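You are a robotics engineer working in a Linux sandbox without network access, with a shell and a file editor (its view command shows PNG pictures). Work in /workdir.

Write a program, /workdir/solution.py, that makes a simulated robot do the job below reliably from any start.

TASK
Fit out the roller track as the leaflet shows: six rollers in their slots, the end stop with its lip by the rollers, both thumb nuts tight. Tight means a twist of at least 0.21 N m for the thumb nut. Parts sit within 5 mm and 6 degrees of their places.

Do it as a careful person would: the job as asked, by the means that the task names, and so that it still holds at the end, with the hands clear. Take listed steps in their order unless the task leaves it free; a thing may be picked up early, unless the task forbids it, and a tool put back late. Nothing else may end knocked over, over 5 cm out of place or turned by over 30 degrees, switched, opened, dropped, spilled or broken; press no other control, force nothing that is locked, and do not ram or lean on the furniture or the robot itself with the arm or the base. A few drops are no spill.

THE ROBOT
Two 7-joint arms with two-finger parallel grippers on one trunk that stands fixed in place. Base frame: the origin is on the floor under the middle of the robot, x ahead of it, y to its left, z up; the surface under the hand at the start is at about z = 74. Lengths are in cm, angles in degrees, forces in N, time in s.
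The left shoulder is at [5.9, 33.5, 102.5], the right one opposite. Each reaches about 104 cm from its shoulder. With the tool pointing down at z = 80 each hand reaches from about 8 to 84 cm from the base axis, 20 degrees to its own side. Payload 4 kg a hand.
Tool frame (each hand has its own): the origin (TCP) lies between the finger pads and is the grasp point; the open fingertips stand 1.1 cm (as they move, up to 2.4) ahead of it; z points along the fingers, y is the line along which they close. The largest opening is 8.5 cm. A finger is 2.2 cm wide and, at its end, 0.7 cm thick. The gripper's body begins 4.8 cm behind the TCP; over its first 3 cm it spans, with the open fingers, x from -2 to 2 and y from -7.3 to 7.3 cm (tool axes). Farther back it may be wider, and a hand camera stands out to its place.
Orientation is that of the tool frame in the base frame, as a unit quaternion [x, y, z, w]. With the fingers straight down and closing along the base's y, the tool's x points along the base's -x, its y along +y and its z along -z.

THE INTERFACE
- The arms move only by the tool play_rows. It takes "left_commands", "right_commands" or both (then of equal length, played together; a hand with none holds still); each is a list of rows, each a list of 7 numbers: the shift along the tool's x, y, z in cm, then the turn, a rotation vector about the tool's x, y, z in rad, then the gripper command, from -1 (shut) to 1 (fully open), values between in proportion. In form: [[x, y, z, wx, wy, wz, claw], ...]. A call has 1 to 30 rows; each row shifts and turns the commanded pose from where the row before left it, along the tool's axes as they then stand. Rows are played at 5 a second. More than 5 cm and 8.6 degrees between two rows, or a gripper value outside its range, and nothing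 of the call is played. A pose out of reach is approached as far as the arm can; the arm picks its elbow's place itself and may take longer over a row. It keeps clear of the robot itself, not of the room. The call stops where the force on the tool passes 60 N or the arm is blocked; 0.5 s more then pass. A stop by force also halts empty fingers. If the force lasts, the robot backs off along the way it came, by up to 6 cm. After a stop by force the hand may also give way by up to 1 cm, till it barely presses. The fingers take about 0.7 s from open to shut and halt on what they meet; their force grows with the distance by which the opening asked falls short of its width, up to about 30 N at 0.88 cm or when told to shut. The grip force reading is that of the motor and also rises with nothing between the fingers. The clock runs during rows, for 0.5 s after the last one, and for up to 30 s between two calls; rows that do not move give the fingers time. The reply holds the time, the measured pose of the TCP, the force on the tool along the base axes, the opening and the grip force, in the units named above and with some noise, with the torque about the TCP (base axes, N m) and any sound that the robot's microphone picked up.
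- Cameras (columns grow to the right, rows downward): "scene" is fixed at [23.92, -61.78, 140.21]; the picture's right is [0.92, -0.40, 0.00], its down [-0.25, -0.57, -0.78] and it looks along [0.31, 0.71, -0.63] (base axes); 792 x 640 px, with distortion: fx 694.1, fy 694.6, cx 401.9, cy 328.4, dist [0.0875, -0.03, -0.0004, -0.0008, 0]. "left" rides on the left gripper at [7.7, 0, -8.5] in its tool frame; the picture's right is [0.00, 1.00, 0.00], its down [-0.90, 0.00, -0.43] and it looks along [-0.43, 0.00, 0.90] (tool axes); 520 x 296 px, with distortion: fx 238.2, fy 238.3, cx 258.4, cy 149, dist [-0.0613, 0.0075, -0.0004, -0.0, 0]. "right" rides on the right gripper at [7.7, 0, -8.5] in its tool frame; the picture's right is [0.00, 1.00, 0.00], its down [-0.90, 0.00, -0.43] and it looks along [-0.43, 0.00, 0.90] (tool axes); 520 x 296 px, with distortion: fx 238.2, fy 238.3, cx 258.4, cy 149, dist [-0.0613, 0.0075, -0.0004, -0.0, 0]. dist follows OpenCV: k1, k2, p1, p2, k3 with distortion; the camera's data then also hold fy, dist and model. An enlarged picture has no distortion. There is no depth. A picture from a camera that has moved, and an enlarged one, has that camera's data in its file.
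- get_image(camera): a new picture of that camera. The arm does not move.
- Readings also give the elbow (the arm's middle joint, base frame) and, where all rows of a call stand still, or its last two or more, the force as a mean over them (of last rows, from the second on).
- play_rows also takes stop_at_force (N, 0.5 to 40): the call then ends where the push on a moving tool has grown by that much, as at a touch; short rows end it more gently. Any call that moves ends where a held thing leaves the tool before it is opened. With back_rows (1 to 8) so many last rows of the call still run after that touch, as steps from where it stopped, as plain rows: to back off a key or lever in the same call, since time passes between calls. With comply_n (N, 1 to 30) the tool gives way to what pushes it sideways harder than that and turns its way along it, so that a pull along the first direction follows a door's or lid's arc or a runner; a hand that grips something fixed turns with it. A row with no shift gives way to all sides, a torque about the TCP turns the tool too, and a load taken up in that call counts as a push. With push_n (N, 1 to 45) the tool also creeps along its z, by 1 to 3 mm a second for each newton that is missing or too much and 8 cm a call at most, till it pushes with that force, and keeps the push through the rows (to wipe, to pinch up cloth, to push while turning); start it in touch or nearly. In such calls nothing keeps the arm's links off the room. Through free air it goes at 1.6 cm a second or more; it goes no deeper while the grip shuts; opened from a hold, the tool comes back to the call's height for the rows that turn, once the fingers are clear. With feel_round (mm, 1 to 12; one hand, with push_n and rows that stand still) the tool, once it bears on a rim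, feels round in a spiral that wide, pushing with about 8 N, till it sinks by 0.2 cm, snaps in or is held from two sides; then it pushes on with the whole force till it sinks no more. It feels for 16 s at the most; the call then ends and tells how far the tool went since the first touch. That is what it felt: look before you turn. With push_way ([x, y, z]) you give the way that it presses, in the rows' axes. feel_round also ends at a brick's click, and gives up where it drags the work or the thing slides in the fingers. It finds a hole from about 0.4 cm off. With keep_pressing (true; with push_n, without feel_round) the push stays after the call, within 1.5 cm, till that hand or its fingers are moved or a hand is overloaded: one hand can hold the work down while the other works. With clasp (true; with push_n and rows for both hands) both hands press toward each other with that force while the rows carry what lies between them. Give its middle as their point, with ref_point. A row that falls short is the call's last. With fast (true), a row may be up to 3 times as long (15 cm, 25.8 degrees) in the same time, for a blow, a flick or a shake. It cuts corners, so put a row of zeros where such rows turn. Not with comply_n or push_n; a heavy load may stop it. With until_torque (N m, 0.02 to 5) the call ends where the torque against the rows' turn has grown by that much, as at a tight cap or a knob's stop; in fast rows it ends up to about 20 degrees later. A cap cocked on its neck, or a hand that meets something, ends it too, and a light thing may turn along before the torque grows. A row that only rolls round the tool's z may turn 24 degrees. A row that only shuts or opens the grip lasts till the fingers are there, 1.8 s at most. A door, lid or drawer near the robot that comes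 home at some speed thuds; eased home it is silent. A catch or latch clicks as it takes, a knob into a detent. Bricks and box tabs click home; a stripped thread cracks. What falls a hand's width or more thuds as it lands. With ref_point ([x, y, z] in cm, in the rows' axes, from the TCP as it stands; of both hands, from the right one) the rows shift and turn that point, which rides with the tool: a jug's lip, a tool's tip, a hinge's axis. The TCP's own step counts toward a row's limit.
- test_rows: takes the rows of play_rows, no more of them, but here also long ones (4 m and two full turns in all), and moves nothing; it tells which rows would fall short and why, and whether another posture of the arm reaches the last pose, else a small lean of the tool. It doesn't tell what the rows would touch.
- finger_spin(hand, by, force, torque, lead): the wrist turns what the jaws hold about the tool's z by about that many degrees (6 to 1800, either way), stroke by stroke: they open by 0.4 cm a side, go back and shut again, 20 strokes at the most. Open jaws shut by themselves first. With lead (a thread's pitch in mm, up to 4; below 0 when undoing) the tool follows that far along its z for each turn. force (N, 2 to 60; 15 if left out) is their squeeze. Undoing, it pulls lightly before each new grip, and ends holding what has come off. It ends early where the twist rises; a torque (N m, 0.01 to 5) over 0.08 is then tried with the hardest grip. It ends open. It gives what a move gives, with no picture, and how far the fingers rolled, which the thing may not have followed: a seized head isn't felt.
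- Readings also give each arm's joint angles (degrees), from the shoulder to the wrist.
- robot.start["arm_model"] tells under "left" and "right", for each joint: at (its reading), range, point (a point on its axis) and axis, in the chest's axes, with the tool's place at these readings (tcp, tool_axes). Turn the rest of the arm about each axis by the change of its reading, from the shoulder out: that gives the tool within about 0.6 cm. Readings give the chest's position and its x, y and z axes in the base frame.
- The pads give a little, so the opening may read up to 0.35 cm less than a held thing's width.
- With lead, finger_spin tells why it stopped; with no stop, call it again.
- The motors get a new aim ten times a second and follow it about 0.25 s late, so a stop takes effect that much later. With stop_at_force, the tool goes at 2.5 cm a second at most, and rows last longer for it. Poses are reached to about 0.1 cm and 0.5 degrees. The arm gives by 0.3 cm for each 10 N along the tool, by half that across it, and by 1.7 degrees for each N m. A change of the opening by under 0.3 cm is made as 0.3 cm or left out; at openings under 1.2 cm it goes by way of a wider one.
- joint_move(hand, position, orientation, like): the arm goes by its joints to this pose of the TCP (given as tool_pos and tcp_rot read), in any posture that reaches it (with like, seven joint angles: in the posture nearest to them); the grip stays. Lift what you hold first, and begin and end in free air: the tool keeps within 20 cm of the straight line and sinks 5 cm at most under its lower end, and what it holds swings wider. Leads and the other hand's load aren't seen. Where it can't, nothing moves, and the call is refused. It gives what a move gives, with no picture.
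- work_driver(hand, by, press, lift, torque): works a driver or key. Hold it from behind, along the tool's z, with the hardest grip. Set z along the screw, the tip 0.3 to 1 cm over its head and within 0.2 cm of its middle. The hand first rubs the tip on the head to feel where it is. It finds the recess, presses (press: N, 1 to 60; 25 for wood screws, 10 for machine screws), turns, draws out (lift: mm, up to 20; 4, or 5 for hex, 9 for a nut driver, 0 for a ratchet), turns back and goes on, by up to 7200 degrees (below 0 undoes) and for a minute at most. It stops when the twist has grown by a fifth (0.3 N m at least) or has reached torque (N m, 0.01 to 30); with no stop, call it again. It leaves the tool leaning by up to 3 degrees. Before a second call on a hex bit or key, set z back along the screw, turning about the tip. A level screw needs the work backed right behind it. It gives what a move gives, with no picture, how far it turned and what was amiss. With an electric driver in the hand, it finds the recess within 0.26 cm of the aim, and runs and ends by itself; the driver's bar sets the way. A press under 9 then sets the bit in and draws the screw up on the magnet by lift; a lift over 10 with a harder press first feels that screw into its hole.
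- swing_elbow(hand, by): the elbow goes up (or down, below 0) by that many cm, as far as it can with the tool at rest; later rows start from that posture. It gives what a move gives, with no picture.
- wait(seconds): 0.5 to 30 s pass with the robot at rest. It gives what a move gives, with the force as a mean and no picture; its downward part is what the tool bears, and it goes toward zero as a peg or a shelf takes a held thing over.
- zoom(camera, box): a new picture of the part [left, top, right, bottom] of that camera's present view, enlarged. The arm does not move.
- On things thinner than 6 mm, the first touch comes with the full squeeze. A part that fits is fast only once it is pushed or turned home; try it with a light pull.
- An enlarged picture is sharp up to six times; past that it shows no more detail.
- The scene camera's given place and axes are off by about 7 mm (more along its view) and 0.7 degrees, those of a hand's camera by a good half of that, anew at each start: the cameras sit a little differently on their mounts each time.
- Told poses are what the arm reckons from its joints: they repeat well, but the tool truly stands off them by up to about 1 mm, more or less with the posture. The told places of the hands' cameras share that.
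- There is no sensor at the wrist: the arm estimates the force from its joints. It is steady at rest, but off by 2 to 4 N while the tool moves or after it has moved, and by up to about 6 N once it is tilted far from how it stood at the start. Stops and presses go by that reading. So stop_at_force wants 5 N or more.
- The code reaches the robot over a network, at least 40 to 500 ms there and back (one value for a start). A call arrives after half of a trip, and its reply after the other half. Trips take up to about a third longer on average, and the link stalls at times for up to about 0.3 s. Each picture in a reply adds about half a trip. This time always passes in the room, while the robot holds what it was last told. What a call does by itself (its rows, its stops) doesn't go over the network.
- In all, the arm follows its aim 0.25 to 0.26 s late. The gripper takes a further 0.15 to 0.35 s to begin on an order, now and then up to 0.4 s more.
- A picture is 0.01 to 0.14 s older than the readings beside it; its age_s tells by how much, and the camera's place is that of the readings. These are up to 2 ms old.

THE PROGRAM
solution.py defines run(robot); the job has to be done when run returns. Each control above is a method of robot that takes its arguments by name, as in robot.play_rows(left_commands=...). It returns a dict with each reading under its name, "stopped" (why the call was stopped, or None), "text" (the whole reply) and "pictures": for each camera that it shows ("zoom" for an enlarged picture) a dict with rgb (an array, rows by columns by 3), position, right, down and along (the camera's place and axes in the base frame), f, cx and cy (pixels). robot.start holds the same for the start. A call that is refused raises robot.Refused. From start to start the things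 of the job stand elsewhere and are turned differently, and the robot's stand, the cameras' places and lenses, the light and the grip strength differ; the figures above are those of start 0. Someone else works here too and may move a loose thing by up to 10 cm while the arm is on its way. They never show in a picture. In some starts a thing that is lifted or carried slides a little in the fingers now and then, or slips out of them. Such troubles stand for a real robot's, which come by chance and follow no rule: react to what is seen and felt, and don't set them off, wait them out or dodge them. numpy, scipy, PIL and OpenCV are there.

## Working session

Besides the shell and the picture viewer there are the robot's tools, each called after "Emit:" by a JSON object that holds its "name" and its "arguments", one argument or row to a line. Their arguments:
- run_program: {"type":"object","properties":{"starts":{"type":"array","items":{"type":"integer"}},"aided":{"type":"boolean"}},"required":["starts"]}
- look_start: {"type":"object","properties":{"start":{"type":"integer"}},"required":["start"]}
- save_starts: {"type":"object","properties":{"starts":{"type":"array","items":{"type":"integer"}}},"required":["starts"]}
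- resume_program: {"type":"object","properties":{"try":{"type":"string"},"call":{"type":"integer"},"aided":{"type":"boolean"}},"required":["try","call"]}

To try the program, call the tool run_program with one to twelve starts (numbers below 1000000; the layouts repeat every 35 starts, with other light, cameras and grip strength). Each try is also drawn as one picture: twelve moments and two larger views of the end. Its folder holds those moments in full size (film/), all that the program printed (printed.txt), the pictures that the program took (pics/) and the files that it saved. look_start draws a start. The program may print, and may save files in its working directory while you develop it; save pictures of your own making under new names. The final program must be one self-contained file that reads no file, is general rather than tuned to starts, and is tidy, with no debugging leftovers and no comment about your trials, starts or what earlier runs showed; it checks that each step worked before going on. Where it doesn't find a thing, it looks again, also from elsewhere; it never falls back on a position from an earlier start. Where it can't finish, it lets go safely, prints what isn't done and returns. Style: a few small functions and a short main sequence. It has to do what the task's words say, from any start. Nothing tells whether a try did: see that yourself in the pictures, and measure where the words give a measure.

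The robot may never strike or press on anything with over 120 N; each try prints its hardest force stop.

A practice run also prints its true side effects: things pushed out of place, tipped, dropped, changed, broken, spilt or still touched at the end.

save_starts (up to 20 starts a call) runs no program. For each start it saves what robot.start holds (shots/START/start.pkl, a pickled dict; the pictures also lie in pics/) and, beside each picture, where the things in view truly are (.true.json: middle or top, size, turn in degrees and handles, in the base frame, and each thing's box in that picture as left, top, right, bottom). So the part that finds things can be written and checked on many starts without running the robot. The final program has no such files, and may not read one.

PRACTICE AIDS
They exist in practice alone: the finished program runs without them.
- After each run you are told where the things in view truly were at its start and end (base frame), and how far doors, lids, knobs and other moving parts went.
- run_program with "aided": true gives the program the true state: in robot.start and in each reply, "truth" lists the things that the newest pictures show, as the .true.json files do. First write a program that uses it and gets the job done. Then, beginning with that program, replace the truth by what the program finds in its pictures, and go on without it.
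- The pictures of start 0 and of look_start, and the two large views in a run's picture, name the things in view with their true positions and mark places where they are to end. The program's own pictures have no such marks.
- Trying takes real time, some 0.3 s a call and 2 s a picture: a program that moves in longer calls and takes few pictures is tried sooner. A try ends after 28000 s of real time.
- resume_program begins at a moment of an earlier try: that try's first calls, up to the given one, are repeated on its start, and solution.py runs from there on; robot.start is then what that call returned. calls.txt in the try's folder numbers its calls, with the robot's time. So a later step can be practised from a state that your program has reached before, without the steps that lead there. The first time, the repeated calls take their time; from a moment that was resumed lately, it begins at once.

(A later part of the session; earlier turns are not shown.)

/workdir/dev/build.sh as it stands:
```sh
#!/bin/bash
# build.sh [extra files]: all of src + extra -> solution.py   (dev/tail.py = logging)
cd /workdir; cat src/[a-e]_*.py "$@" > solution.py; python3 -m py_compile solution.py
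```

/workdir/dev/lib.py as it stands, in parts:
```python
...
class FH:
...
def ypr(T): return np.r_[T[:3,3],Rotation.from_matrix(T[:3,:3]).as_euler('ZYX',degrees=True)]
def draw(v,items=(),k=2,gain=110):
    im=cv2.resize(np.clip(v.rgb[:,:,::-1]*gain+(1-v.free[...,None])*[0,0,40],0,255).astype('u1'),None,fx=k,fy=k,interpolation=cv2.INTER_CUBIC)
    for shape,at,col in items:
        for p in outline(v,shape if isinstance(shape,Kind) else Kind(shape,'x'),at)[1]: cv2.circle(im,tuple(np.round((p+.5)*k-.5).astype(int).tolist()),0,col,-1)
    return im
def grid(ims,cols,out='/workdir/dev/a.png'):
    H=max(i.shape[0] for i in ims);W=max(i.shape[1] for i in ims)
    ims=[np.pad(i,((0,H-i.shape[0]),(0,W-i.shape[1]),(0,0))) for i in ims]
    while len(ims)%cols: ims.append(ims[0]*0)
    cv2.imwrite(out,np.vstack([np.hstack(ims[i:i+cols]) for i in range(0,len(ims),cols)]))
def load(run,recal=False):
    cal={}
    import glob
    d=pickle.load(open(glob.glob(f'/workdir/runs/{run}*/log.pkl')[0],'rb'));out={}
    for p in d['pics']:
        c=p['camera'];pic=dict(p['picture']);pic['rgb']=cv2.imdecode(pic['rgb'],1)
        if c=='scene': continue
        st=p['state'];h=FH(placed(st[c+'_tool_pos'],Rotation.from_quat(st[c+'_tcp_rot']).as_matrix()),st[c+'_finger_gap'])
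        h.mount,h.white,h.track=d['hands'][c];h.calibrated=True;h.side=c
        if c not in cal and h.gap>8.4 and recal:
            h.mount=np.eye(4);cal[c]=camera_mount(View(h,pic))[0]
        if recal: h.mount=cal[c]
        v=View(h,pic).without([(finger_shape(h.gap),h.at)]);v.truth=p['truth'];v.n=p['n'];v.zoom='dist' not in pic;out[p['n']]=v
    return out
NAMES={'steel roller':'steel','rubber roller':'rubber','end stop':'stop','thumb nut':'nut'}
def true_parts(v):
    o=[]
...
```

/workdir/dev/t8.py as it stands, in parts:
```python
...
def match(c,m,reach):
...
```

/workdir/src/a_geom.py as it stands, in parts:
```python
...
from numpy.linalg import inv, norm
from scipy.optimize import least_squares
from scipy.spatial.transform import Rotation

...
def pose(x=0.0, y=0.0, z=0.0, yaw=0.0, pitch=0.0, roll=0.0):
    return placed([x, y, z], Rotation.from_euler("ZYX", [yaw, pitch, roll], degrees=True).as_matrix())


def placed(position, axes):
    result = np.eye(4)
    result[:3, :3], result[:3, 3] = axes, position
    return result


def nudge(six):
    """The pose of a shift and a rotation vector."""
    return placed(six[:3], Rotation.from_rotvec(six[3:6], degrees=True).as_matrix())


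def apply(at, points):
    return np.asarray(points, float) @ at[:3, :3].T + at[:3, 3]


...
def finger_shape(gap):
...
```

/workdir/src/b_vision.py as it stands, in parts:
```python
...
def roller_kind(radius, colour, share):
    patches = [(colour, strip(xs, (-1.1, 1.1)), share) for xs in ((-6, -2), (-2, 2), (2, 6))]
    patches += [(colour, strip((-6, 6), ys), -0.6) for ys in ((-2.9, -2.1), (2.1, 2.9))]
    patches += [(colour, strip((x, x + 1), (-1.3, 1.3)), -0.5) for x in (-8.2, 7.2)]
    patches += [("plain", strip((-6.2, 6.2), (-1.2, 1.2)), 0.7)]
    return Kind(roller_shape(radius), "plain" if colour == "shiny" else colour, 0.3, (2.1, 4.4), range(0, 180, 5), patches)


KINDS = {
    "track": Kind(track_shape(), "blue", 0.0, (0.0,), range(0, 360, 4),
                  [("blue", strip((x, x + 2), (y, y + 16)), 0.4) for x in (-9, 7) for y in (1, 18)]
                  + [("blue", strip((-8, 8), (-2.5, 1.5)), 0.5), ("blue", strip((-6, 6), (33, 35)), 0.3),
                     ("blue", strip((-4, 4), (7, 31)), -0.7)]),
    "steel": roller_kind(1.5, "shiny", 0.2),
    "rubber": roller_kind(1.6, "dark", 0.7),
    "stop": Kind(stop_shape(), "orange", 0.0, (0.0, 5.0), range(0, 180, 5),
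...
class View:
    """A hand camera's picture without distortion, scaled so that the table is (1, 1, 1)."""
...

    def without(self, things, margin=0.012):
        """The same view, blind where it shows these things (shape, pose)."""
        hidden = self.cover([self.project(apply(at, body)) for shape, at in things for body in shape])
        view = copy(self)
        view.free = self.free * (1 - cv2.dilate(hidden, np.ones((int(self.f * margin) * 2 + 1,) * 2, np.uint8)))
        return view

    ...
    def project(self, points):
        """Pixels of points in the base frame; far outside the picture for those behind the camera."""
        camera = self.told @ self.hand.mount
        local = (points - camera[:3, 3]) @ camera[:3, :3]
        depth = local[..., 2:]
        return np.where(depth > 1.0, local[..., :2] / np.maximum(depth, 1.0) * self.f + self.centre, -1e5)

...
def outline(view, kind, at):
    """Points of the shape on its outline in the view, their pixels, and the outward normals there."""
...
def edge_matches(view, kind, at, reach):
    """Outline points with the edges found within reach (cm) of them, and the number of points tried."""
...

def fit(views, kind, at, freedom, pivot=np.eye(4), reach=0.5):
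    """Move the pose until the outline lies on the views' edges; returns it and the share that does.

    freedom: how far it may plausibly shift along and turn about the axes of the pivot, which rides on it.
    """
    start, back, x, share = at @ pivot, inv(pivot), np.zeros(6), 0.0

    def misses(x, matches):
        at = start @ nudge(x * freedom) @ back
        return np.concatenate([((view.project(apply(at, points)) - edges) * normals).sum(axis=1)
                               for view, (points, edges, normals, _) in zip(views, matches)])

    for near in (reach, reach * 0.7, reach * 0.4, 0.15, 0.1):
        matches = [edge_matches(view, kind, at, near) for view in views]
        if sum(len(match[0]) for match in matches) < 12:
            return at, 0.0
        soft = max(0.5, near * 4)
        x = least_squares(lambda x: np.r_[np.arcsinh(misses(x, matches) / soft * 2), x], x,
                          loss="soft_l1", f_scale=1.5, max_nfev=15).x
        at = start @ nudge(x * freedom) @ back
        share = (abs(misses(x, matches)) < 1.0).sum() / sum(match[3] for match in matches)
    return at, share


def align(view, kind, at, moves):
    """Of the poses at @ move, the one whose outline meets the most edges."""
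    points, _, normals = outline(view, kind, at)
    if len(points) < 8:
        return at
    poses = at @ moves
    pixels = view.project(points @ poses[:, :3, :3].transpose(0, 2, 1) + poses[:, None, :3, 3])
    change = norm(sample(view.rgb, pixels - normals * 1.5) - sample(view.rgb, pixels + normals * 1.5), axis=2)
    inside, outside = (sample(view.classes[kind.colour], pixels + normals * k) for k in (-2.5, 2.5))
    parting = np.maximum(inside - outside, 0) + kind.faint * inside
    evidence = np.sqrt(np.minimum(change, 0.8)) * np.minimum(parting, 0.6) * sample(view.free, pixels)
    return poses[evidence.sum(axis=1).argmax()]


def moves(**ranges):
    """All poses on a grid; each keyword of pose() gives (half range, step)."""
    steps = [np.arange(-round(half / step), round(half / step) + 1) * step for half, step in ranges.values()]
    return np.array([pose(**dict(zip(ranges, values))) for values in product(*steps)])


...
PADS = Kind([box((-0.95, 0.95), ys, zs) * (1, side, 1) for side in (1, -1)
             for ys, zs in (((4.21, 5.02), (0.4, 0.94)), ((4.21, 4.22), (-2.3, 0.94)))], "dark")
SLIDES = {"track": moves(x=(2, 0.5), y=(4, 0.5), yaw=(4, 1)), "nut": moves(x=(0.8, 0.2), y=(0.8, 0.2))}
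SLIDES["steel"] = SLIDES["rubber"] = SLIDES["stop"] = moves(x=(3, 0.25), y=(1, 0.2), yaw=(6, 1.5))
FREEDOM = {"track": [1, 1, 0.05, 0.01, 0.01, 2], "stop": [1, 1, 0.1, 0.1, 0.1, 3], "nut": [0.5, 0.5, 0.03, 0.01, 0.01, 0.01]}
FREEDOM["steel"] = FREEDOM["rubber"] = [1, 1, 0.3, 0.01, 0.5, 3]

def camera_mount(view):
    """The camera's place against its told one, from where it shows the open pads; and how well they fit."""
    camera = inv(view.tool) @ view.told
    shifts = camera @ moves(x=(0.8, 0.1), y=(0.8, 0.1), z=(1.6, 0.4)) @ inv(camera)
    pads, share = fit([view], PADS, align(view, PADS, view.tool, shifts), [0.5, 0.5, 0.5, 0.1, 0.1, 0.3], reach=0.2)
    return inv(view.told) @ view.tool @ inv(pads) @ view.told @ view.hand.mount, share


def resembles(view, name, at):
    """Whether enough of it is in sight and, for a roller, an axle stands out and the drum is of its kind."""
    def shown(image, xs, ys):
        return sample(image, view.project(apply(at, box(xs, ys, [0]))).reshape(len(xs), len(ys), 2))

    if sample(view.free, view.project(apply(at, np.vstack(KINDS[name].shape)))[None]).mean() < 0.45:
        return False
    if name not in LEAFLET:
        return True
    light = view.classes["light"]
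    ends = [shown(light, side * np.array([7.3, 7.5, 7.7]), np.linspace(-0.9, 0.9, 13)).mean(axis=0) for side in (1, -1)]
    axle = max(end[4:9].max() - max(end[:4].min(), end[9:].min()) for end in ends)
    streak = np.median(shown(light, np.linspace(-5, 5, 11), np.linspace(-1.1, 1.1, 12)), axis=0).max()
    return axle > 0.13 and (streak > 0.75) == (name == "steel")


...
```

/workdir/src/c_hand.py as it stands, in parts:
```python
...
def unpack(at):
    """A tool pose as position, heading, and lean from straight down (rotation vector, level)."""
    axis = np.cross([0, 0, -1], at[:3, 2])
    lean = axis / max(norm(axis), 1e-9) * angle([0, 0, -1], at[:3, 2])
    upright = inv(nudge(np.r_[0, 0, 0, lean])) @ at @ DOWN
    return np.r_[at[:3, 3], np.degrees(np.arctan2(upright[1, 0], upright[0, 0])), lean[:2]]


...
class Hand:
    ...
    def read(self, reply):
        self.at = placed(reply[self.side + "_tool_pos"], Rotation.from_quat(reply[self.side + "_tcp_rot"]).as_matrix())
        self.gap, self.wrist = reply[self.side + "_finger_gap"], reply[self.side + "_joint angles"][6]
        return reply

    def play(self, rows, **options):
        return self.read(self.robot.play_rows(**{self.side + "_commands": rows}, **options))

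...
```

View /workdir/dev/a.png

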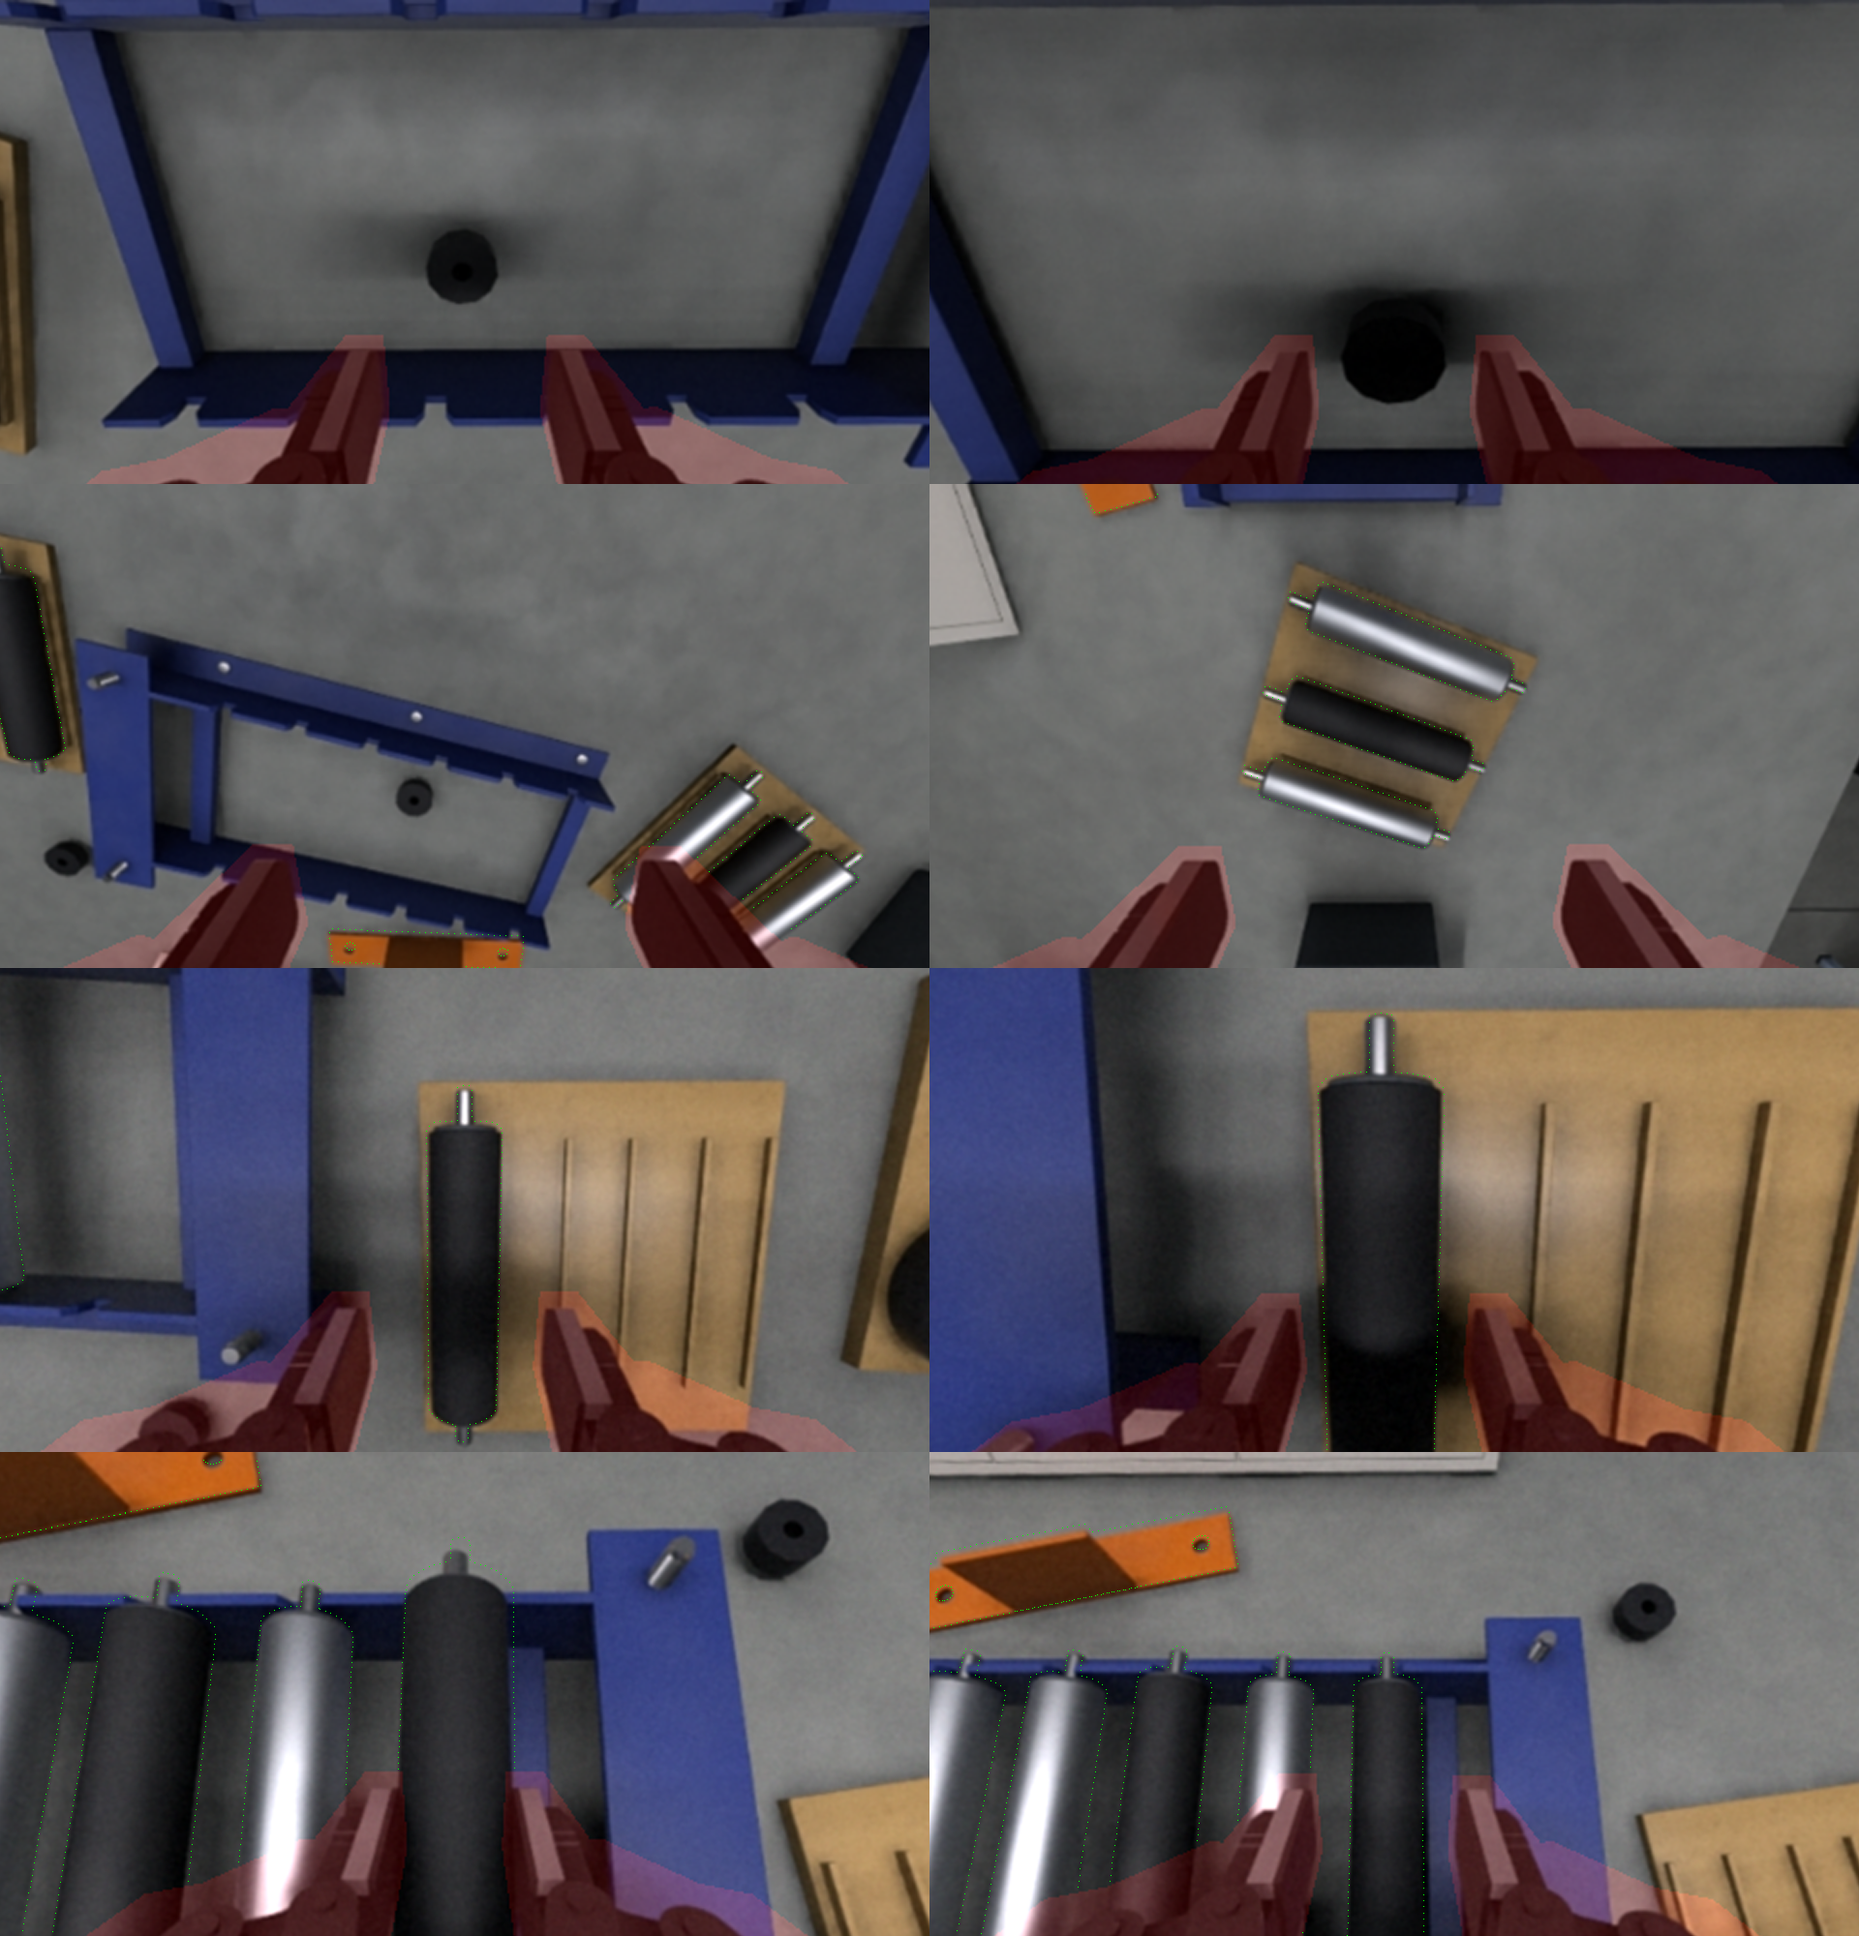

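```bash
cd /workdir
cat > dev/e3.py <<'E'

def run(robot):
    np.set_printoptions(precision=2, suppress=True, linewidth=200)
    h = Hand(robot, 'right'); h.claw = h.gap / 4.25 - 1
    def nut():
        r = robot.get_image(camera='right')
        return [(t['centre'], t['yaw']) for t in r['truth'] if t['name'] == 'thumb nut' and t['centre'][2] > 79]
    def show(w, r): print(w, unpack(h.at)[3].round(1), h.gap, r['right_finger_force'], 'Tz', r['right_ft_torque'][2], (r['stopped'] or '')[20:90], nut())
    show('open', h.play([[0]*6+[h.claw]]*3))
    show('shut', h.play([[0]*6+[-1]]*4))
    for k in range(9):
        r = h.play([[0,0,0,0,0,float(np.radians(1.5)),-1]] + [[0]*6+[-1]]*2); show(k, r)
    show('open', h.play([[0]*6+[0.05]]*4))
    show('shut', h.play([[0]*6+[-1]]*4))
    for k in range(8):
        r = h.play([[0,0,0,0,0,float(np.radians(-2)),-1]] + [[0]*6+[-1]]*2); show(-k, r)
    show('open', h.play([[0]*6+[0.05]]*4))
E
dev/build.sh dev/e3.py; grep -E '^\[422\]' runs/008_start70/log.txt | cut -c150-
```

```text
.9, -1.0, 0.2] Tz -0.02 q7 -8.1 {'stopped': 'the twist at the wrist rose to the torque asked for', 'fingers rolled': 553.0, 'strokes': 6}
```

Emit:
{"name": "resume_program", "arguments": {
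  "try": "008_start70",
  "call": 422,
  "aided": true
}}

```text
start 70: the program ran to its end; ended at 1178 s after 44 calls; force stops 0; side effects: none; picture: runs/012_start70/film.png
truly, at the start (base frame, cm): steel roller middle [55.2, -23.2, 76.3], turned 94.0 degrees; steel roller middle [60.2, 45.5, 76.3], turned 69.0 degrees; steel roller middle [55.6, -29.4, 76.3], turned 94.0 degrees; rubber roller middle [58.0, 39.7, 76.3], turned 69.0 degrees; steel roller middle [55.8, 33.9, 76.3], turned 69.0 degrees; rubber roller middle [54.8, -17.0, 76.3], turned 94.0 degrees; end stop middle [75.1, 16.8, 76.5], turned 13.0 degrees; thumb nut middle [58.0, 11.9, 74.8], turned -157.0 degrees; thumb nut middle [72.0, -16.2, 74.8], turned -47.0 degrees; roller board middle [55.2, -23.2, 74.6], turned -86.0 degrees; tape hub middle [55.3, -40.6, 76.4], turned 90.0 degrees; roller board middle [58.0, 39.7, 74.6], turned -111.0 degrees
truly, at the end (base frame, cm): steel roller middle [60.0, 13.0, 78.0], turned 90.0 degrees; steel roller middle [60.0, 18.0, 78.0], turned 90.0 degrees; steel roller middle [59.9, 3.0, 78.0], turned 90.0 degrees; rubber roller middle [60.2, 8.0, 78.0], turned 90.0 degrees; steel roller middle [60.1, 23.0, 78.0], turned 90.0 degrees; rubber roller middle [59.9, -2.0, 78.0], turned 90.0 degrees; end stop middle [59.9, -8.8, 81.5], turned -90.0 degrees; thumb nut middle [67.6, -8.8, 80.2], turned 90.0 degrees; thumb nut middle [72.0, -16.2, 74.8], turned -47.0 degrees; roller board middle [53.5, -24.2, 74.6], turned -82.0 degrees; roller track leaflet middle [91.5, 12.4, 87.3], turned -90.0 degrees; address label middle [54.5, 62.5, 81.5], turned -90.0 degrees; roller board middle [58.0, 39.7, 74.6], turned -111.0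 degrees; tape hub middle [55.3, -40.6, 76.4], turned 90.0 degrees; label feeder middle [58.6, 62.5, 77.7], turned -90.0 degrees; tape hub middle [64.7, -46.0, 76.4], turned 90.0 degrees
open -164.8 4.45 0.0 Tz -0.03  [([67.6, -8.8, 80.2], 90.0)]
shut -164.8 2.89 23.7 Tz 0.09  [([67.6, -8.8, 80.2], 90.0)]
0 -165.9 2.89 23.6 Tz 0.2  [([67.6, -8.8, 80.2], 89.0)]
1 -167.3 2.92 24.0 Tz 0.26  [([67.6, -8.8, 80.2], 89.0)]
2 -168.7 2.92 24.2 Tz 0.13  [([67.6, -8.8, 80.2], 88.0)]
3 -170.4 2.92 24.2 Tz 0.48  [([67.6, -8.8, 80.2], 87.0)]
4 -171.6 2.92 23.9 Tz 0.41  [([67.6, -8.8, 80.2], 87.0)]
5 -173.5 2.96 23.4 Tz 0.37  [([67.6, -8.8, 80.2], 86.0)]
6 -174.8 2.96 24.0 Tz 0.2  [([67.6, -8.8, 80.2], 86.0)]
7 -176.3 2.96 23.9 Tz 0.14  [([67.6, -8.8, 80.2], 86.0)]
8 -177.8 2.96 23.6 Tz 0.16  [([67.6, -8.8, 80.2], 86.0)]
open -178.4 4.49 0.0 Tz 0.05  [([67.6, -8.8, 80.2], 86.0)]
shut -178.4 2.96 23.7 Tz 0.05  [([67.6, -8.8, 80.2], 86.0)]
0 -176.4 2.96 23.7 Tz 0.01  [([67.6, -8.8, 80.2], 86.0)]
-1 -174.4 2.96 23.9 Tz -0.02  [([67.6, -8.8, 80.2], 86.0)]
-2 -172.3 2.92 23.9 Tz 0.08  [([67.6, -8.8, 80.2], 86.0)]
-3 -170.7 2.92 23.3 Tz -0.04  [([67.6, -8.8, 80.2], 86.0)]
-4 -168.7 2.89 23.9 Tz -0.16  [([67.6, -8.8, 80.2], 86.0)]
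-5 -166.8 2.92 23.9 Tz -0.16  [([67.6, -8.8, 80.2], 87.0)]
-6 -164.8 2.92 24.0 Tz -0.18  [([67.6, -8.8, 80.2], 89.0)]
-7 -163.0 2.92 23.8 Tz -0.16  [([67.6, -8.8, 80.2], 90.0)]
open -162.2 4.45 0.1 Tz 0.05  [([67.6, -8.8, 80.2], 90.0)]
```

```bash
cd /workdir
cat > dev/e3.py <<'E'

def run(robot):
    np.set_printoptions(precision=2, suppress=True, linewidth=200)
    h = Hand(robot, 'right'); h.claw = h.gap / 4.25 - 1
    def nut():
        r = robot.get_image(camera='right')
        return [(t['centre'], t['yaw']) for t in r['truth'] if t['name'] == 'thumb nut' and t['centre'][2] > 79]
    def show(w, r): print(w, r['clock'], unpack(h.at)[2:4].round(1), h.gap, 'Tz', r['right_ft_torque'][2], r['stopped'], r.get('fingers rolled'), r.get('strokes'), r.get('heard'), nut())
    for by, tq, f in [(-40,None,40),(200,.1,15),(200,.15,15),(200,.21,15),(200,.3,15),(200,.4,15),(200,.5,15),(200,.8,15),(-40,None,40),(200,.45,15),(-40,None,40),(200,.45,30),(-40,None,40),(200,.3,15)]:
        kw = dict(hand='right', by=by, force=f, lead=1.25 if by > 0 else -1.25)
        if tq: kw['torque'] = tq
        show((by,tq,f), h.read(robot.finger_spin(**kw)))
E
dev/build.sh dev/e3.py
```

```text
(no output)
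```

Emit:
{"name": "resume_program", "arguments": {
  "try": "008_start70",
  "call": 422,
  "aided": true
}}

```text
start 70: the program ran to its end; ended at 1361 s after 28 calls; force stops 0; side effects: none; picture: runs/013_start70/film.png
truly, at the start (base frame, cm): steel roller middle [55.2, -23.2, 76.3], turned 94.0 degrees; steel roller middle [60.2, 45.5, 76.3], turned 69.0 degrees; steel roller middle [55.6, -29.4, 76.3], turned 94.0 degrees; rubber roller middle [58.0, 39.7, 76.3], turned 69.0 degrees; steel roller middle [55.8, 33.9, 76.3], turned 69.0 degrees; rubber roller middle [54.8, -17.0, 76.3], turned 94.0 degrees; end stop middle [75.1, 16.8, 76.5], turned 13.0 degrees; thumb nut middle [58.0, 11.9, 74.8], turned -157.0 degrees; thumb nut middle [72.0, -16.2, 74.8], turned -47.0 degrees; roller board middle [55.2, -23.2, 74.6], turned -86.0 degrees; tape hub middle [55.3, -40.6, 76.4], turned 90.0 degrees; roller board middle [58.0, 39.7, 74.6], turned -111.0 degrees
truly, at the end (base frame, cm): steel roller middle [60.0, 13.0, 78.0], turned 90.0 degrees; steel roller middle [60.0, 18.0, 78.0], turned 90.0 degrees; steel roller middle [59.9, 3.0, 78.0], turned 90.0 degrees; rubber roller middle [60.2, 8.0, 78.0], turned 90.0 degrees; steel roller middle [60.1, 23.0, 78.0], turned 90.0 degrees; rubber roller middle [59.9, -2.0, 78.0], turned 90.0 degrees; end stop middle [59.9, -8.8, 81.5], turned -90.0 degrees; thumb nut middle [67.6, -8.8, 80.2], turned 94.0 degrees; thumb nut middle [72.0, -16.2, 74.8], turned -47.0 degrees; roller board middle [53.5, -24.2, 74.6], turned -82.0 degrees; roller track leaflet middle [91.5, 12.4, 87.3], turned -90.0 degrees; address label middle [54.5, 62.5, 81.5], turned -90.0 degrees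; roller board middle [58.0, 39.7, 74.6], turned -111.0 degrees; tape hub middle [55.3, -40.6, 76.4], turned 90.0 degrees; label feeder middle [58.6, 62.5, 77.7], turned -90.0 degrees; teal mailer right inner wall middle [37.3, 69.2, 74.1], turned to 0.0 degrees (shut 90.0, open 0.0)
truly, parts that move: teal mailer right inner wall turns from 90 (shut) to 0 (open) degrees: 0 at the start, 0 to 0 on the way, 0 at the end
(-40, None, 40) 1140.2 [  82.2 -124.6] 4.45 Tz 0.0 None -40.0 1 None [([67.6, -8.8, 80.2], 129.0)]
(200, 0.1, 15) 1153.3 [  82.2 -144.9] 4.45 Tz 0.13 the twist at the wrist rose to the torque asked for 12.0 2 None [([67.6, -8.8, 80.2], 108.0)]
(200, 0.15, 15) 1165.6 [  82.2 -153.9] 4.45 Tz -0.1 the twist at the wrist rose to the torque asked for 1.0 2 None [([67.6, -8.8, 80.2], 100.0)]
(200, 0.21, 15) 1178.1 [  82.2 -156.5] 4.45 Tz 0.11 the twist at the wrist rose to the torque asked for 1.0 2 None [([67.6, -8.8, 80.2], 98.0)]
(200, 0.3, 15) 1191.3 [  82.2 -167.8] 4.45 Tz 0.12 the twist at the wrist rose to the torque asked for 8.0 2 None [([67.6, -8.8, 80.2], 88.0)]
(200, 0.4, 15) 1204.2 [  82.3 -170.2] 4.45 Tz -0.02 the twist at the wrist rose to the torque asked for 1.0 2 None [([67.6, -8.8, 80.2], 87.0)]
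(200, 0.5, 15) 1226.4 [ 82.2 170.5] 4.39 Tz 0.08 None 200.0 3 None [([67.6, -8.8, 80.2], 86.0)]
(200, 0.8, 15) 1258.3 [ 82.3 151.2] 4.49 Tz -0.15 None 200.0 5 None [([67.6, -8.8, 80.2], 84.0)]
(-40, None, 40) 1272.8 [  82.3 -169.3] 4.45 Tz -0.13 None -40.0 2 None [([67.6, -8.8, 80.2], 85.0)]
(200, 0.45, 15) 1295.3 [ 82.3 170.9] 4.39 Tz 0.02 None 200.0 3 None [([67.6, -8.8, 80.2], 84.0)]
(-40, None, 40) 1310.5 [  82.3 -150. ] 4.49 Tz 0.01 None -40.0 2 None [([67.6, -8.8, 80.2], 84.0)]
(200, 0.45, 30) 1332.7 [  82.3 -169.6] 4.45 Tz -0.01 None 200.0 3 None [([67.6, -8.8, 80.2], 83.0)]
(-40, None, 40) 1346.9 [  82.3 -130.1] 4.45 Tz 0.16 None -40.0 2 None [([67.6, -8.8, 80.2], 124.0)]
(200, 0.3, 15) 1360.6 [  82.3 -160.9] 4.45 Tz 0.03 the twist at the wrist rose to the torque asked for 21.0 2 None [([67.6, -8.8, 80.2], 94.0)]
```

```bash
cd /workdir
mkdir -p old && cp -r src old/src_v1
python3 - <<'E'
import re
p='/workdir/src/b_vision.py'; s=open(p).read()
a=s.index('def fit(views'); b=s.index('def align(')
s=s[:a]+'''def fit(views, kind, at, freedom, pivot=np.eye(4), reach=0.5):
    """Move the pose until the outline lies on the views' edges; returns it and the share that does.

    freedom: how far it may plausibly shift along and turn about the axes of the pivot, which rides on it.
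    """
    start, back, x, share = at @ pivot, inv(pivot), np.zeros(6), 0.0

    def misses(x):
        at = start @ nudge(x * freedom) @ back
        return np.concatenate([((view.project(apply(at, points)) - edges) * normals).sum(axis=1)
                               for view, (points, edges, normals, _) in zip(views, matches)])

    for near in (reach, reach * 0.7, reach * 0.4, 0.15, 0.1):
        matches = [edge_matches(view, kind, at, near) for view in views]
        trust = np.concatenate([np.full(len(points), 80 / max(tried, 40)) for points, _, _, tried in matches])
        if len(trust) < 12:
            return at, 0.0
        miss = misses(x)
        slopes = np.array([(misses(x + step) - miss) * 100 for step in np.eye(6) / 100])
        for soft in max(0.5, near * 4) * np.array([2, 1, 1, 1]):
            weighted = slopes * trust / (1 + (miss / soft) ** 2)
            step = -np.linalg.solve(weighted @ slopes.T + np.eye(6), weighted @ miss + x)
            x, miss = x + step, miss + step @ slopes
        at = start @ nudge(x * freedom) @ back
        share = (abs(miss) < 1.0).sum() / sum(match[3] for match in matches)
    return at, share


'''+s[b:]
s=s.replace('roller_kind(1.5,','roller_kind(1.51,').replace('roller_kind(1.6,','roller_kind(1.55,')
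s=s.replace('FREEDOM = {"track": [1, 1, 0.05, 0.01, 0.01, 2], "stop": [1, 1, 0.1, 0.1, 0.1, 3], "nut": [0.5, 0.5, 0.03, 0.01, 0.01, 0.01]}','FREEDOM = {"track": [1, 1, 0, 0, 0, 2], "stop": [1, 1, 0.1, 0.3, 0.3, 3], "nut": [0.5, 0.5, 0.03, 0, 0, 0]}')
open(p,'w').write(s)
p='/workdir/src/a_geom.py'; s=open(p).read()
s=s.replace('from scipy.optimize import least_squares\n','')
open(p,'w').write(s)
E
cat > dev/t22.py <<'E'
exec(open('/workdir/dev/lib.py').read())
# mount + track accuracy from the survey views
for run in sorted(glob.glob('/workdir/runs/007_*'))+['/workdir/runs/008_start70']:
    run=run.split('/')[-1]
    try: V=load(run)
    except Exception as e: continue
    vs=[v for n,v in V.items() if n<=28 and v.hand.gap>8.45]
    if len(vs)<8: continue
    t=time.time();out=[]
    for side in('left','right'):
        hv=[v for v in vs if v.hand.side==side];old=hv[0].hand.mount;ms=[]
        for v in hv: v.hand.mount=np.eye(4);v0=copy(v);v0.free=v.free*0+1;ms.append(camera_mount(v0))
        best=[m for m,_ in sorted(ms,key=lambda o:-o[1])[:3]]
        m=placed(np.median(best,axis=0)[:3,3],Rotation.from_matrix(np.mean(best,axis=0)[:3,:3]).as_matrix())
        for v in hv: v.hand.mount=m
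        out.append((ypr(m)-ypr(old))[:4])
    T=vs[0].hand.track; true=pose(round(T[0,3]/5)*5,round((T[1,3]+8.8)/5)*5-8.8,74)
    r=[fit([v for v in vs if v.hand.side in sd],KINDS['track'],true@pose(.3,-.3),FREEDOM['track'],reach=.8) for sd in(('left','right'),('left',),('right',))]
    print(run,*[ (ypr(a)-ypr(true))[[0,1,3]] for a,_ in r],round(r[0][1],2),'dmount',*out,round(time.time()-t,1))
E
python3 dev/t22.py
```

```text
007_start36 [-0.08 -0.09 -0.03] [-0.08 -0.17 -0.04] [-0.15  0.18 -0.05] 0.65 dmount [-0.05 -0.2   0.09  0.13] [ 0.05 -0.11 -0.1   0.26] 2.6
007_start37 [ 0.07  0.04 -0.08] [0.15 0.03 0.02] [-0.    0.08  0.01] 0.66 dmount [ 0.03 -0.04  0.02  0.25] [-0.04 -0.02 -0.01  0.2 ] 1.8
007_start40 [-0.02  0.01  0.  ] [-0.01  0.02  0.08] [-0.05  0.01 -0.2 ] 0.77 dmount [-0.02 -0.03 -0.01 -0.05] [ 0.   -0.08  0.06  0.06] 1.8
007_start42 [-0.05 -0.17 -0.16] [-0.   -0.17 -0.07] [-0.11 -0.11 -0.29] 0.48 dmount [ 0.05 -0.02 -0.01  0.04] [ 0.05 -0.11 -0.17  0.57] 1.7
007_start45 [-0.02  0.02  0.03] [0.02 0.02 0.12] [-0.06  0.01  0.02] 0.62 dmount [-0.15 -0.18  0.13  0.  ] [ 0.11 -0.08 -0.03 -0.08] 1.8
007_start46 [-0.01 -0.03 -0.01] [-0.01 -0.04  0.03] [-0.02 -0.01 -0.14] 0.76 dmount [-0.08 -0.05  0.06  0.26] [-0.07 -0.   -0.31  0.5 ] 1.7
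007_start47 [-0.08  0.02 -0.05] [-0.11  0.01 -0.09] [0.06 0.07 0.06] 0.61 dmount [ 0.01 -0.04 -0.    0.25] [-0.1  -0.02 -0.09  0.01] 2.2
007_start48 [0.15 0.15 0.16] [0.23 0.11 0.23] [0.11 0.14 0.44] 0.59 dmount [-0.08 -0.06  0.07 -0.14] [-0.14 -0.03  0.02 -0.3 ] 1.9
007_start54 [ 0.05 -0.    0.16] [ 0.07 -0.05  0.15] [0.04 0.2  0.15] 0.43 dmount [-0.1  -0.08  0.08  0.28] [ 0.05 -0.05 -0.03 -0.22] 1.7
007_start66 [-0.02  0.06  0.05] [ 0.   -0.03  0.09] [-0.08  0.06 -0.07] 0.72 dmount [ 0.03 -0.07 -0.04  0.03] [ 0.09 -0.07 -0.12  0.  ] 1.8
007_start69 [-0.03 -0.17 -0.03] [-0.07 -0.23 -0.12] [ 0.06  0.01 -0.05] 0.55 dmount [-0.19 -0.11  0.13  0.18] [-0.08 -0.03 -0.04  0.18] 2.4
008_start70 [ 0.03 -0.01  0.2 ] [ 0.01 -0.05  0.17] [ 0.05 -0.05  0.05] 0.71 dmount [-0.02  0.06 -0.01  0.04] [-0.    0.07 -0.01  0.07] 2.1
```

```bash
cd /workdir && cat > dev/t22.py <<'E'
exec(open('/workdir/dev/lib.py').read())
def cm(view,fr,piv,mult=1):
    camera = inv(view.tool) @ view.told
    shifts = camera @ moves(x=(0.8, 0.1), y=(0.8, 0.1), z=(1.6, 0.4)) @ inv(camera)
    pads, share = fit([view]*mult, PADS, align(view, PADS, view.tool, shifts), fr, camera if piv else np.eye(4), reach=0.2)
    return inv(view.told) @ view.tool @ inv(pads) @ view.told @ view.hand.mount, share
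VAR=[None,([.5,.5,.5,.1,.1,.3],0),([.5,.5,.5,.1,.1,.3],1),([.5,.5,.8,.01,.01,.3],1),([.5,.5,.8,.01,.01,.3],1,4),([.5,.5,.8,.25,.25,.3],1,4),([.5,.5,.8,.01,.01,.01],1,4)]
res=[]
for run in sorted(glob.glob('/workdir/runs/007_*'))+['/workdir/runs/008_start70']:
    run=run.split('/')[-1]
    try: V=load(run)
    except Exception as e: continue
    vs=[v for n,v in V.items() if n<=28 and v.hand.gap>8.45]
    if len(vs)<8: continue
    T=vs[0].hand.track; true=pose(round(T[0,3]/5)*5,round((T[1,3]+8.8)/5)*5-8.8,74)
    for side in('left','right'):
        hv=[v for v in vs if v.hand.side==side];old=hv[0].hand.mount;row=[]
        for var in VAR:
            ms=[]
            if var:
                for v in hv: v.hand.mount=np.eye(4);v0=copy(v);v0.free=v.free*0+1;ms.append(cm(v0,*var))
                best=[m for m,_ in sorted(ms,key=lambda o:-o[1])[:3]]
                m=placed(np.median(best,axis=0)[:3,3],Rotation.from_matrix(np.mean(best,axis=0)[:3,:3]).as_matrix())
            else: m=old
            for v in hv: v.hand.mount=m
            a,sh=fit(hv,KINDS['track'],true,FREEDOM['track'],reach=.8)
            row.append([sh,norm((a-true)[:2,3]),np.mean([s for _,s in ms]) if ms else 0])
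        res.append(row)
R=np.array(res);print(R.mean(0).round(3));print(R[:,:,0].T)
E
python3 dev/t22.py
```

```text
[[0.74 0.1  0.  ]
 [0.67 0.11 0.56]
 [0.68 0.12 0.55]
 [0.68 0.11 0.55]
 [0.68 0.12 0.56]
 [0.71 0.1  0.56]
 [0.67 0.13 0.55]]
[[0.74 0.73 0.81 0.82 0.85 0.84 0.81 0.72 0.69 0.78 0.78 0.58 0.86 0.81 0.81 0.8  0.71 0.77 0.73 0.77 0.69 0.76 0.37 0.43]
 [0.77 0.55 0.74 0.68 0.82 0.74 0.58 0.41 0.64 0.63 0.82 0.7  0.83 0.6  0.77 0.73 0.46 0.51 0.74 0.66 0.74 0.59 0.75 0.69]
 [0.77 0.56 0.74 0.68 0.8  0.74 0.6  0.4  0.63 0.68 0.82 0.73 0.84 0.58 0.78 0.67 0.53 0.56 0.75 0.7  0.74 0.58 0.75 0.69]
 [0.77 0.55 0.74 0.68 0.81 0.73 0.6  0.41 0.63 0.67 0.82 0.73 0.84 0.58 0.78 0.68 0.52 0.55 0.74 0.7  0.74 0.58 0.75 0.69]
 [0.77 0.56 0.74 0.68 0.8  0.73 0.61 0.4  0.63 0.68 0.81 0.73 0.84 0.57 0.78 0.69 0.53 0.57 0.74 0.75 0.74 0.57 0.75 0.69]
 [0.77 0.66 0.72 0.79 0.8  0.78 0.72 0.39 0.57 0.73 0.8  0.72 0.83 0.63 0.77 0.67 0.66 0.7  0.74 0.79 0.74 0.69 0.69 0.75]
 [0.77 0.55 0.74 0.67 0.82 0.74 0.59 0.43 0.63 0.62 0.82 0.7  0.8  0.57 0.77 0.65 0.45 0.52 0.74 0.65 0.74 0.58 0.75 0.69]]
```

```bash
cd /workdir && python3 - <<'E'
p='/workdir/src/b_vision.py'; s=open(p).read()
a=s.index('def fit(views'); b=s.index('def align(')
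s=s[:a]+'''def adjust(sights, poses, count, reach):
    """The numbers x, each about 1 at most, that lay the outlines on the edges; and the share that lies there.

    sights: pairs of view and kind; poses(x): the thing's pose for each of them.
    """
    x, share = np.zeros(count), 0.0

    def misses(x):
        return np.concatenate([((view.project(apply(at, points)) - edges) * normals).sum(axis=1)
                               for (view, _), at, (points, edges, normals, _) in zip(sights, poses(x), matches)])

    for near in (reach, reach * 0.7, reach * 0.4, 0.15, 0.1):
        matches = [edge_matches(*sight, at, near) for sight, at in zip(sights, poses(x))]
        trust = np.concatenate([np.full(len(points), 80 / max(tried, 40)) for points, _, _, tried in matches])
        if len(trust) < 12:
            return x, 0.0
        miss = misses(x)
        slopes = np.array([(misses(x + step) - miss) * 100 for step in np.eye(count) / 100])
        for soft in max(0.5, near * 4) * np.array([2, 1, 1, 1]):
            weighted = slopes * trust / (1 + (miss / soft) ** 2)
            step = -np.linalg.solve(weighted @ slopes.T + np.eye(count), weighted @ miss + x)
            x, miss = x + step, miss + step @ slopes
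        share = (abs(miss) < 1.0).sum() / sum(match[3] for match in matches)
    return x, share


def fit(views, kind, at, freedom, pivot=np.eye(4), reach=0.5):
    """The pose near this one whose outline lies on the views' edges, and the share that does.

    freedom: how far it may plausibly shift along and turn about the axes of the pivot, which rides on it.
    """
    def poses(x):
        return [at @ pivot @ nudge(x * freedom) @ inv(pivot)] * len(views)

    x, share = adjust([(view, kind) for view in views], poses, 6, reach)
    return poses(x)[0], share


'''+s[b:]
a=s.index('def camera_mount'); b=s.index('def resembles')
s=s[:a]+'''def calibrate(views, track):
    """Find how a camera sits on its mount, from where its views show the wide open pads and the track."""
    hand, bare = views[0].hand, [view.without([]) for view in views]
    hand.mount, camera = np.eye(4), inv(views[0].tool) @ views[0].told
    for view in bare:
        view.free = np.ones_like(view.free)
    shifts = camera @ moves(x=(0.8, 0.1), y=(0.8, 0.1), z=(1.6, 0.4)) @ inv(camera)
    hand.mount = np.median([inv(view.told) @ view.tool @ inv(align(view, PADS, view.tool, shifts)) @ view.told for view in bare], axis=0)
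    track = fit(views, KINDS["track"], align(views[0], KINDS["track"], track, SLIDES["track"]), FREEDOM["track"], reach=0.8)[0]

    def poses(x):
        things = [view.tool for view in views] + [track @ nudge(x[6:] * FREEDOM["track"])] * len(views)
        return [view.camera @ inv(view.camera @ nudge(x[:6] * 0.35)) @ at for view, at in zip(views * 2, things)]

    sights = [(view, PADS) for view in bare] + [(view, KINDS["track"]) for view in views]
    hand.mount = hand.mount @ nudge(adjust(sights, poses, 12, 0.35)[0][:6] * 0.35)


'''+s[b:]
s=s.replace('''    def without(self''','''    @property
    def camera(self):
        return self.told @ self.hand.mount

    def without(self''').replace('''        camera = self.told @ self.hand.mount
''','''        camera = self.camera
''')
open(p,'w').write(s)
p='/workdir/dev/lib.py'; s=open(p).read()
a=s.index('def load('); b=s.index('NAMES=')
s=s[:a]+'''def load(run,recal=False):
    d=pickle.load(open(glob.glob(f'/workdir/runs/{run}*/log.pkl')[0],'rb'));out={};H={}
    for p in d['pics']:
        c=p['camera'];pic=dict(p['picture']);pic['rgb']=cv2.imdecode(pic['rgb'],1)
        if c=='scene': continue
        st=p['state']
        if c not in H:
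            H[c]=h=FH(None);h.mount,h.white,h.track=d['hands'][c];h.side=c
        h=H[c];h.at=placed(st[c+'_tool_pos'],Rotation.from_quat(st[c+'_tcp_rot']).as_matrix());h.gap=st[c+'_finger_gap']
        v=View(h,pic).without([(finger_shape(h.gap),h.at)]);v.truth=p['truth'];v.n=p['n'];v.gap=h.gap;v.zoom='dist' not in pic;out[p['n']]=v
    if recal:
        for c,h in H.items(): calibrate([v for n,v in out.items() if v.hand is h and v.gap>8.45 and 3<n<=28],pose(*h.track[:2,3],74))
    return out
def true_track(V):
    T=next(iter(V.values())).hand.track; return pose(round(T[0,3]/5)*5,round((T[1,3]+8.8)/5)*5-8.8,74)
'''+s[b:]
open(p,'w').write(s)
E
cat > dev/t22.py <<'E'
exec(open('/workdir/dev/lib.py').read())
for run in sorted(glob.glob('/workdir/runs/007_*'))+['/workdir/runs/008_start70']:
    run=run.split('/')[-1];t=time.time()
    try: V=load(run,True)
    except Exception as e: print(run,e);continue
    vs=[v for n,v in V.items() if 3<n<=28 and v.gap>8.45];true=true_track(V);o=[]
    for side in('left','right'):
        hv=[v for v in vs if v.hand.side==side]
        a,sh=fit(hv,KINDS['track'],true,FREEDOM['track'],reach=.8)
        b=[copy(v) for v in hv]
        for v in b: v.free=v.free*0+1
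        o+=[(ypr(a)-ypr(true))[[0,1,3]],round(sh,2),round(np.mean([fit([v],PADS,v.tool,[0]*6,reach=.1)[1] for v in b]),2),ypr(hv[0].hand.mount)]
    print(run[4:],*o,round(time.time()-t,1))
E
python3 dev/t22.py | sed -E 's/ +/ /g'
```

```text
start36 [-0.1 -0.17 -0.06] 0.78 0.49 [-0.21 -0.54 0.33 0.03 0.01 0. ] [-0.09 0.07 0.04] 0.76 0.56 [-0.09 -0.04 -0.08 0.14 0.24 -0.29] 3.0
start37 [0.2 0.03 0.19] 0.79 0.55 [-0.05 0.11 0.71 -0.16 0.29 -0.03] [0.02 0.01 0.09] 0.83 0.55 [ 0.19 0.29 -0.02 -0.05 0.09 -0.26] 2.4
start40 [-0.04 0.02 -0. ] 0.86 0.53 [-0.07 -0.3 -0.45 0.24 -0.15 0.01] [-0.01 -0. 0.03] 0.82 0.52 [ 0.04 0.08 0.8 -0.15 0.34 -0.02] 1.8
start42 [-0.02 -0.13 -0.04] 0.79 0.56 [ 0.05 -0. -0.05 0.3 0.47 -0.03] [ 0.02 -0.01 -0.05] 0.81 0.56 [ 0.27 0.35 -0.39 -0.31 0.32 0.48] 3.7
start45 [-0.01 0.02 -0.07] 0.77 0.56 [ 0.33 0.24 -0.74 0.32 -0.28 0.28] [-0.04 0.05 -0.01] 0.78 0.51 [ 0. -0.15 0.52 0.13 0.3 -0.06] 2.2
start46 [-0.02 -0. 0. ] 0.84 0.58 [ 0.32 0.3 0.22 0.14 -0.13 -0.08] [-0.03 0.03 -0.04] 0.82 0.57 [ 0.08 -0.33 -0.68 -0.42 0.01 0.2 ] 2.0
start47 [-0.03 -0.03 0.03] 0.86 0.57 [-0.39 -0.16 -0.6 -0.39 0.09 0.11] [-0.02 0. -0.06] 0.85 0.56 [-0.22 0.27 0.08 0.33 -0.12 -0.4 ] 1.9
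start48 [ 0.16 0.05 -0.02] 0.85 0.6 [-0.2 0.16 -0.69 0.09 -0.3 0.11] [0.03 0.11 0.04] 0.79 0.52 [-0.08 -0.29 0.04 0.61 -0.37 -0.01] 2.0
start54 [0.02 0.01 0.02] 0.7 0.55 [ 0.15 -0.25 0.13 -0.34 -0.32 -0.17] [0.03 0.15 0.16] 0.78 0.53 [ 0.1 -0.06 0.13 0.23 0.26 -0.25] 1.8
007_start59 'NoneType' object is not subscriptable
start66 [ 0.02 -0.03 0.16] 0.75 0.51 [-0.03 0.2 0.45 -0.05 0.07 0.01] [-0.01 0.06 0.02] 0.81 0.54 [ 0.15 -0.27 0.39 0.28 0.22 0.01] 1.9
start69 [-0.06 -0.27 -0.13] 0.72 0.49 [ 0.11 0.1 0.08 -0.1 0.06 0.14] [ 0.02 0.02 -0.02] 0.8 0.54 [-0.08 0.13 0. -0.13 -0.02 -0.42] 1.8
start70 [-0.01 -0.09 0.07] 0.76 0.54 [-0.02 -0.02 0.45 0.05 -0.21 0.12] [-0.02 -0.03 -0.02] 0.81 0.52 [ 0.22 0.18 0.36 0.1 -0.14 -0.19] 9.2
```

```bash
cd /workdir && cat > dev/t20.py <<'E'
exec(open('/workdir/dev/lib.py').read())
ims=[]
for run in('007_start69','007_start47'):
    V=load(run,True)
    for side in('left','right'):
        v=copy([v for n,v in V.items() if v.hand.side==side and n>3][1]);v.free=v.free*0+1
        im=draw(v,[],7,170)
        p,e,nr,N=edge_matches(v,PADS,v.tool,.15)
        for q in outline(v,PADS,v.tool)[1]: cv2.circle(im,tuple(np.round((q+.5)*7-.5).astype(int).tolist()),2,(0,255,0),-1)
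        for q in e: cv2.circle(im,tuple(np.round((q+.5)*7-.5).astype(int).tolist()),1,(0,0,255),-1)
        ims+=[im[1280:1850,950:1400],im[1280:1850,2230:2680]]
grid(ims,4)
E
python3 dev/t20.py
```

```text
(no output)
```

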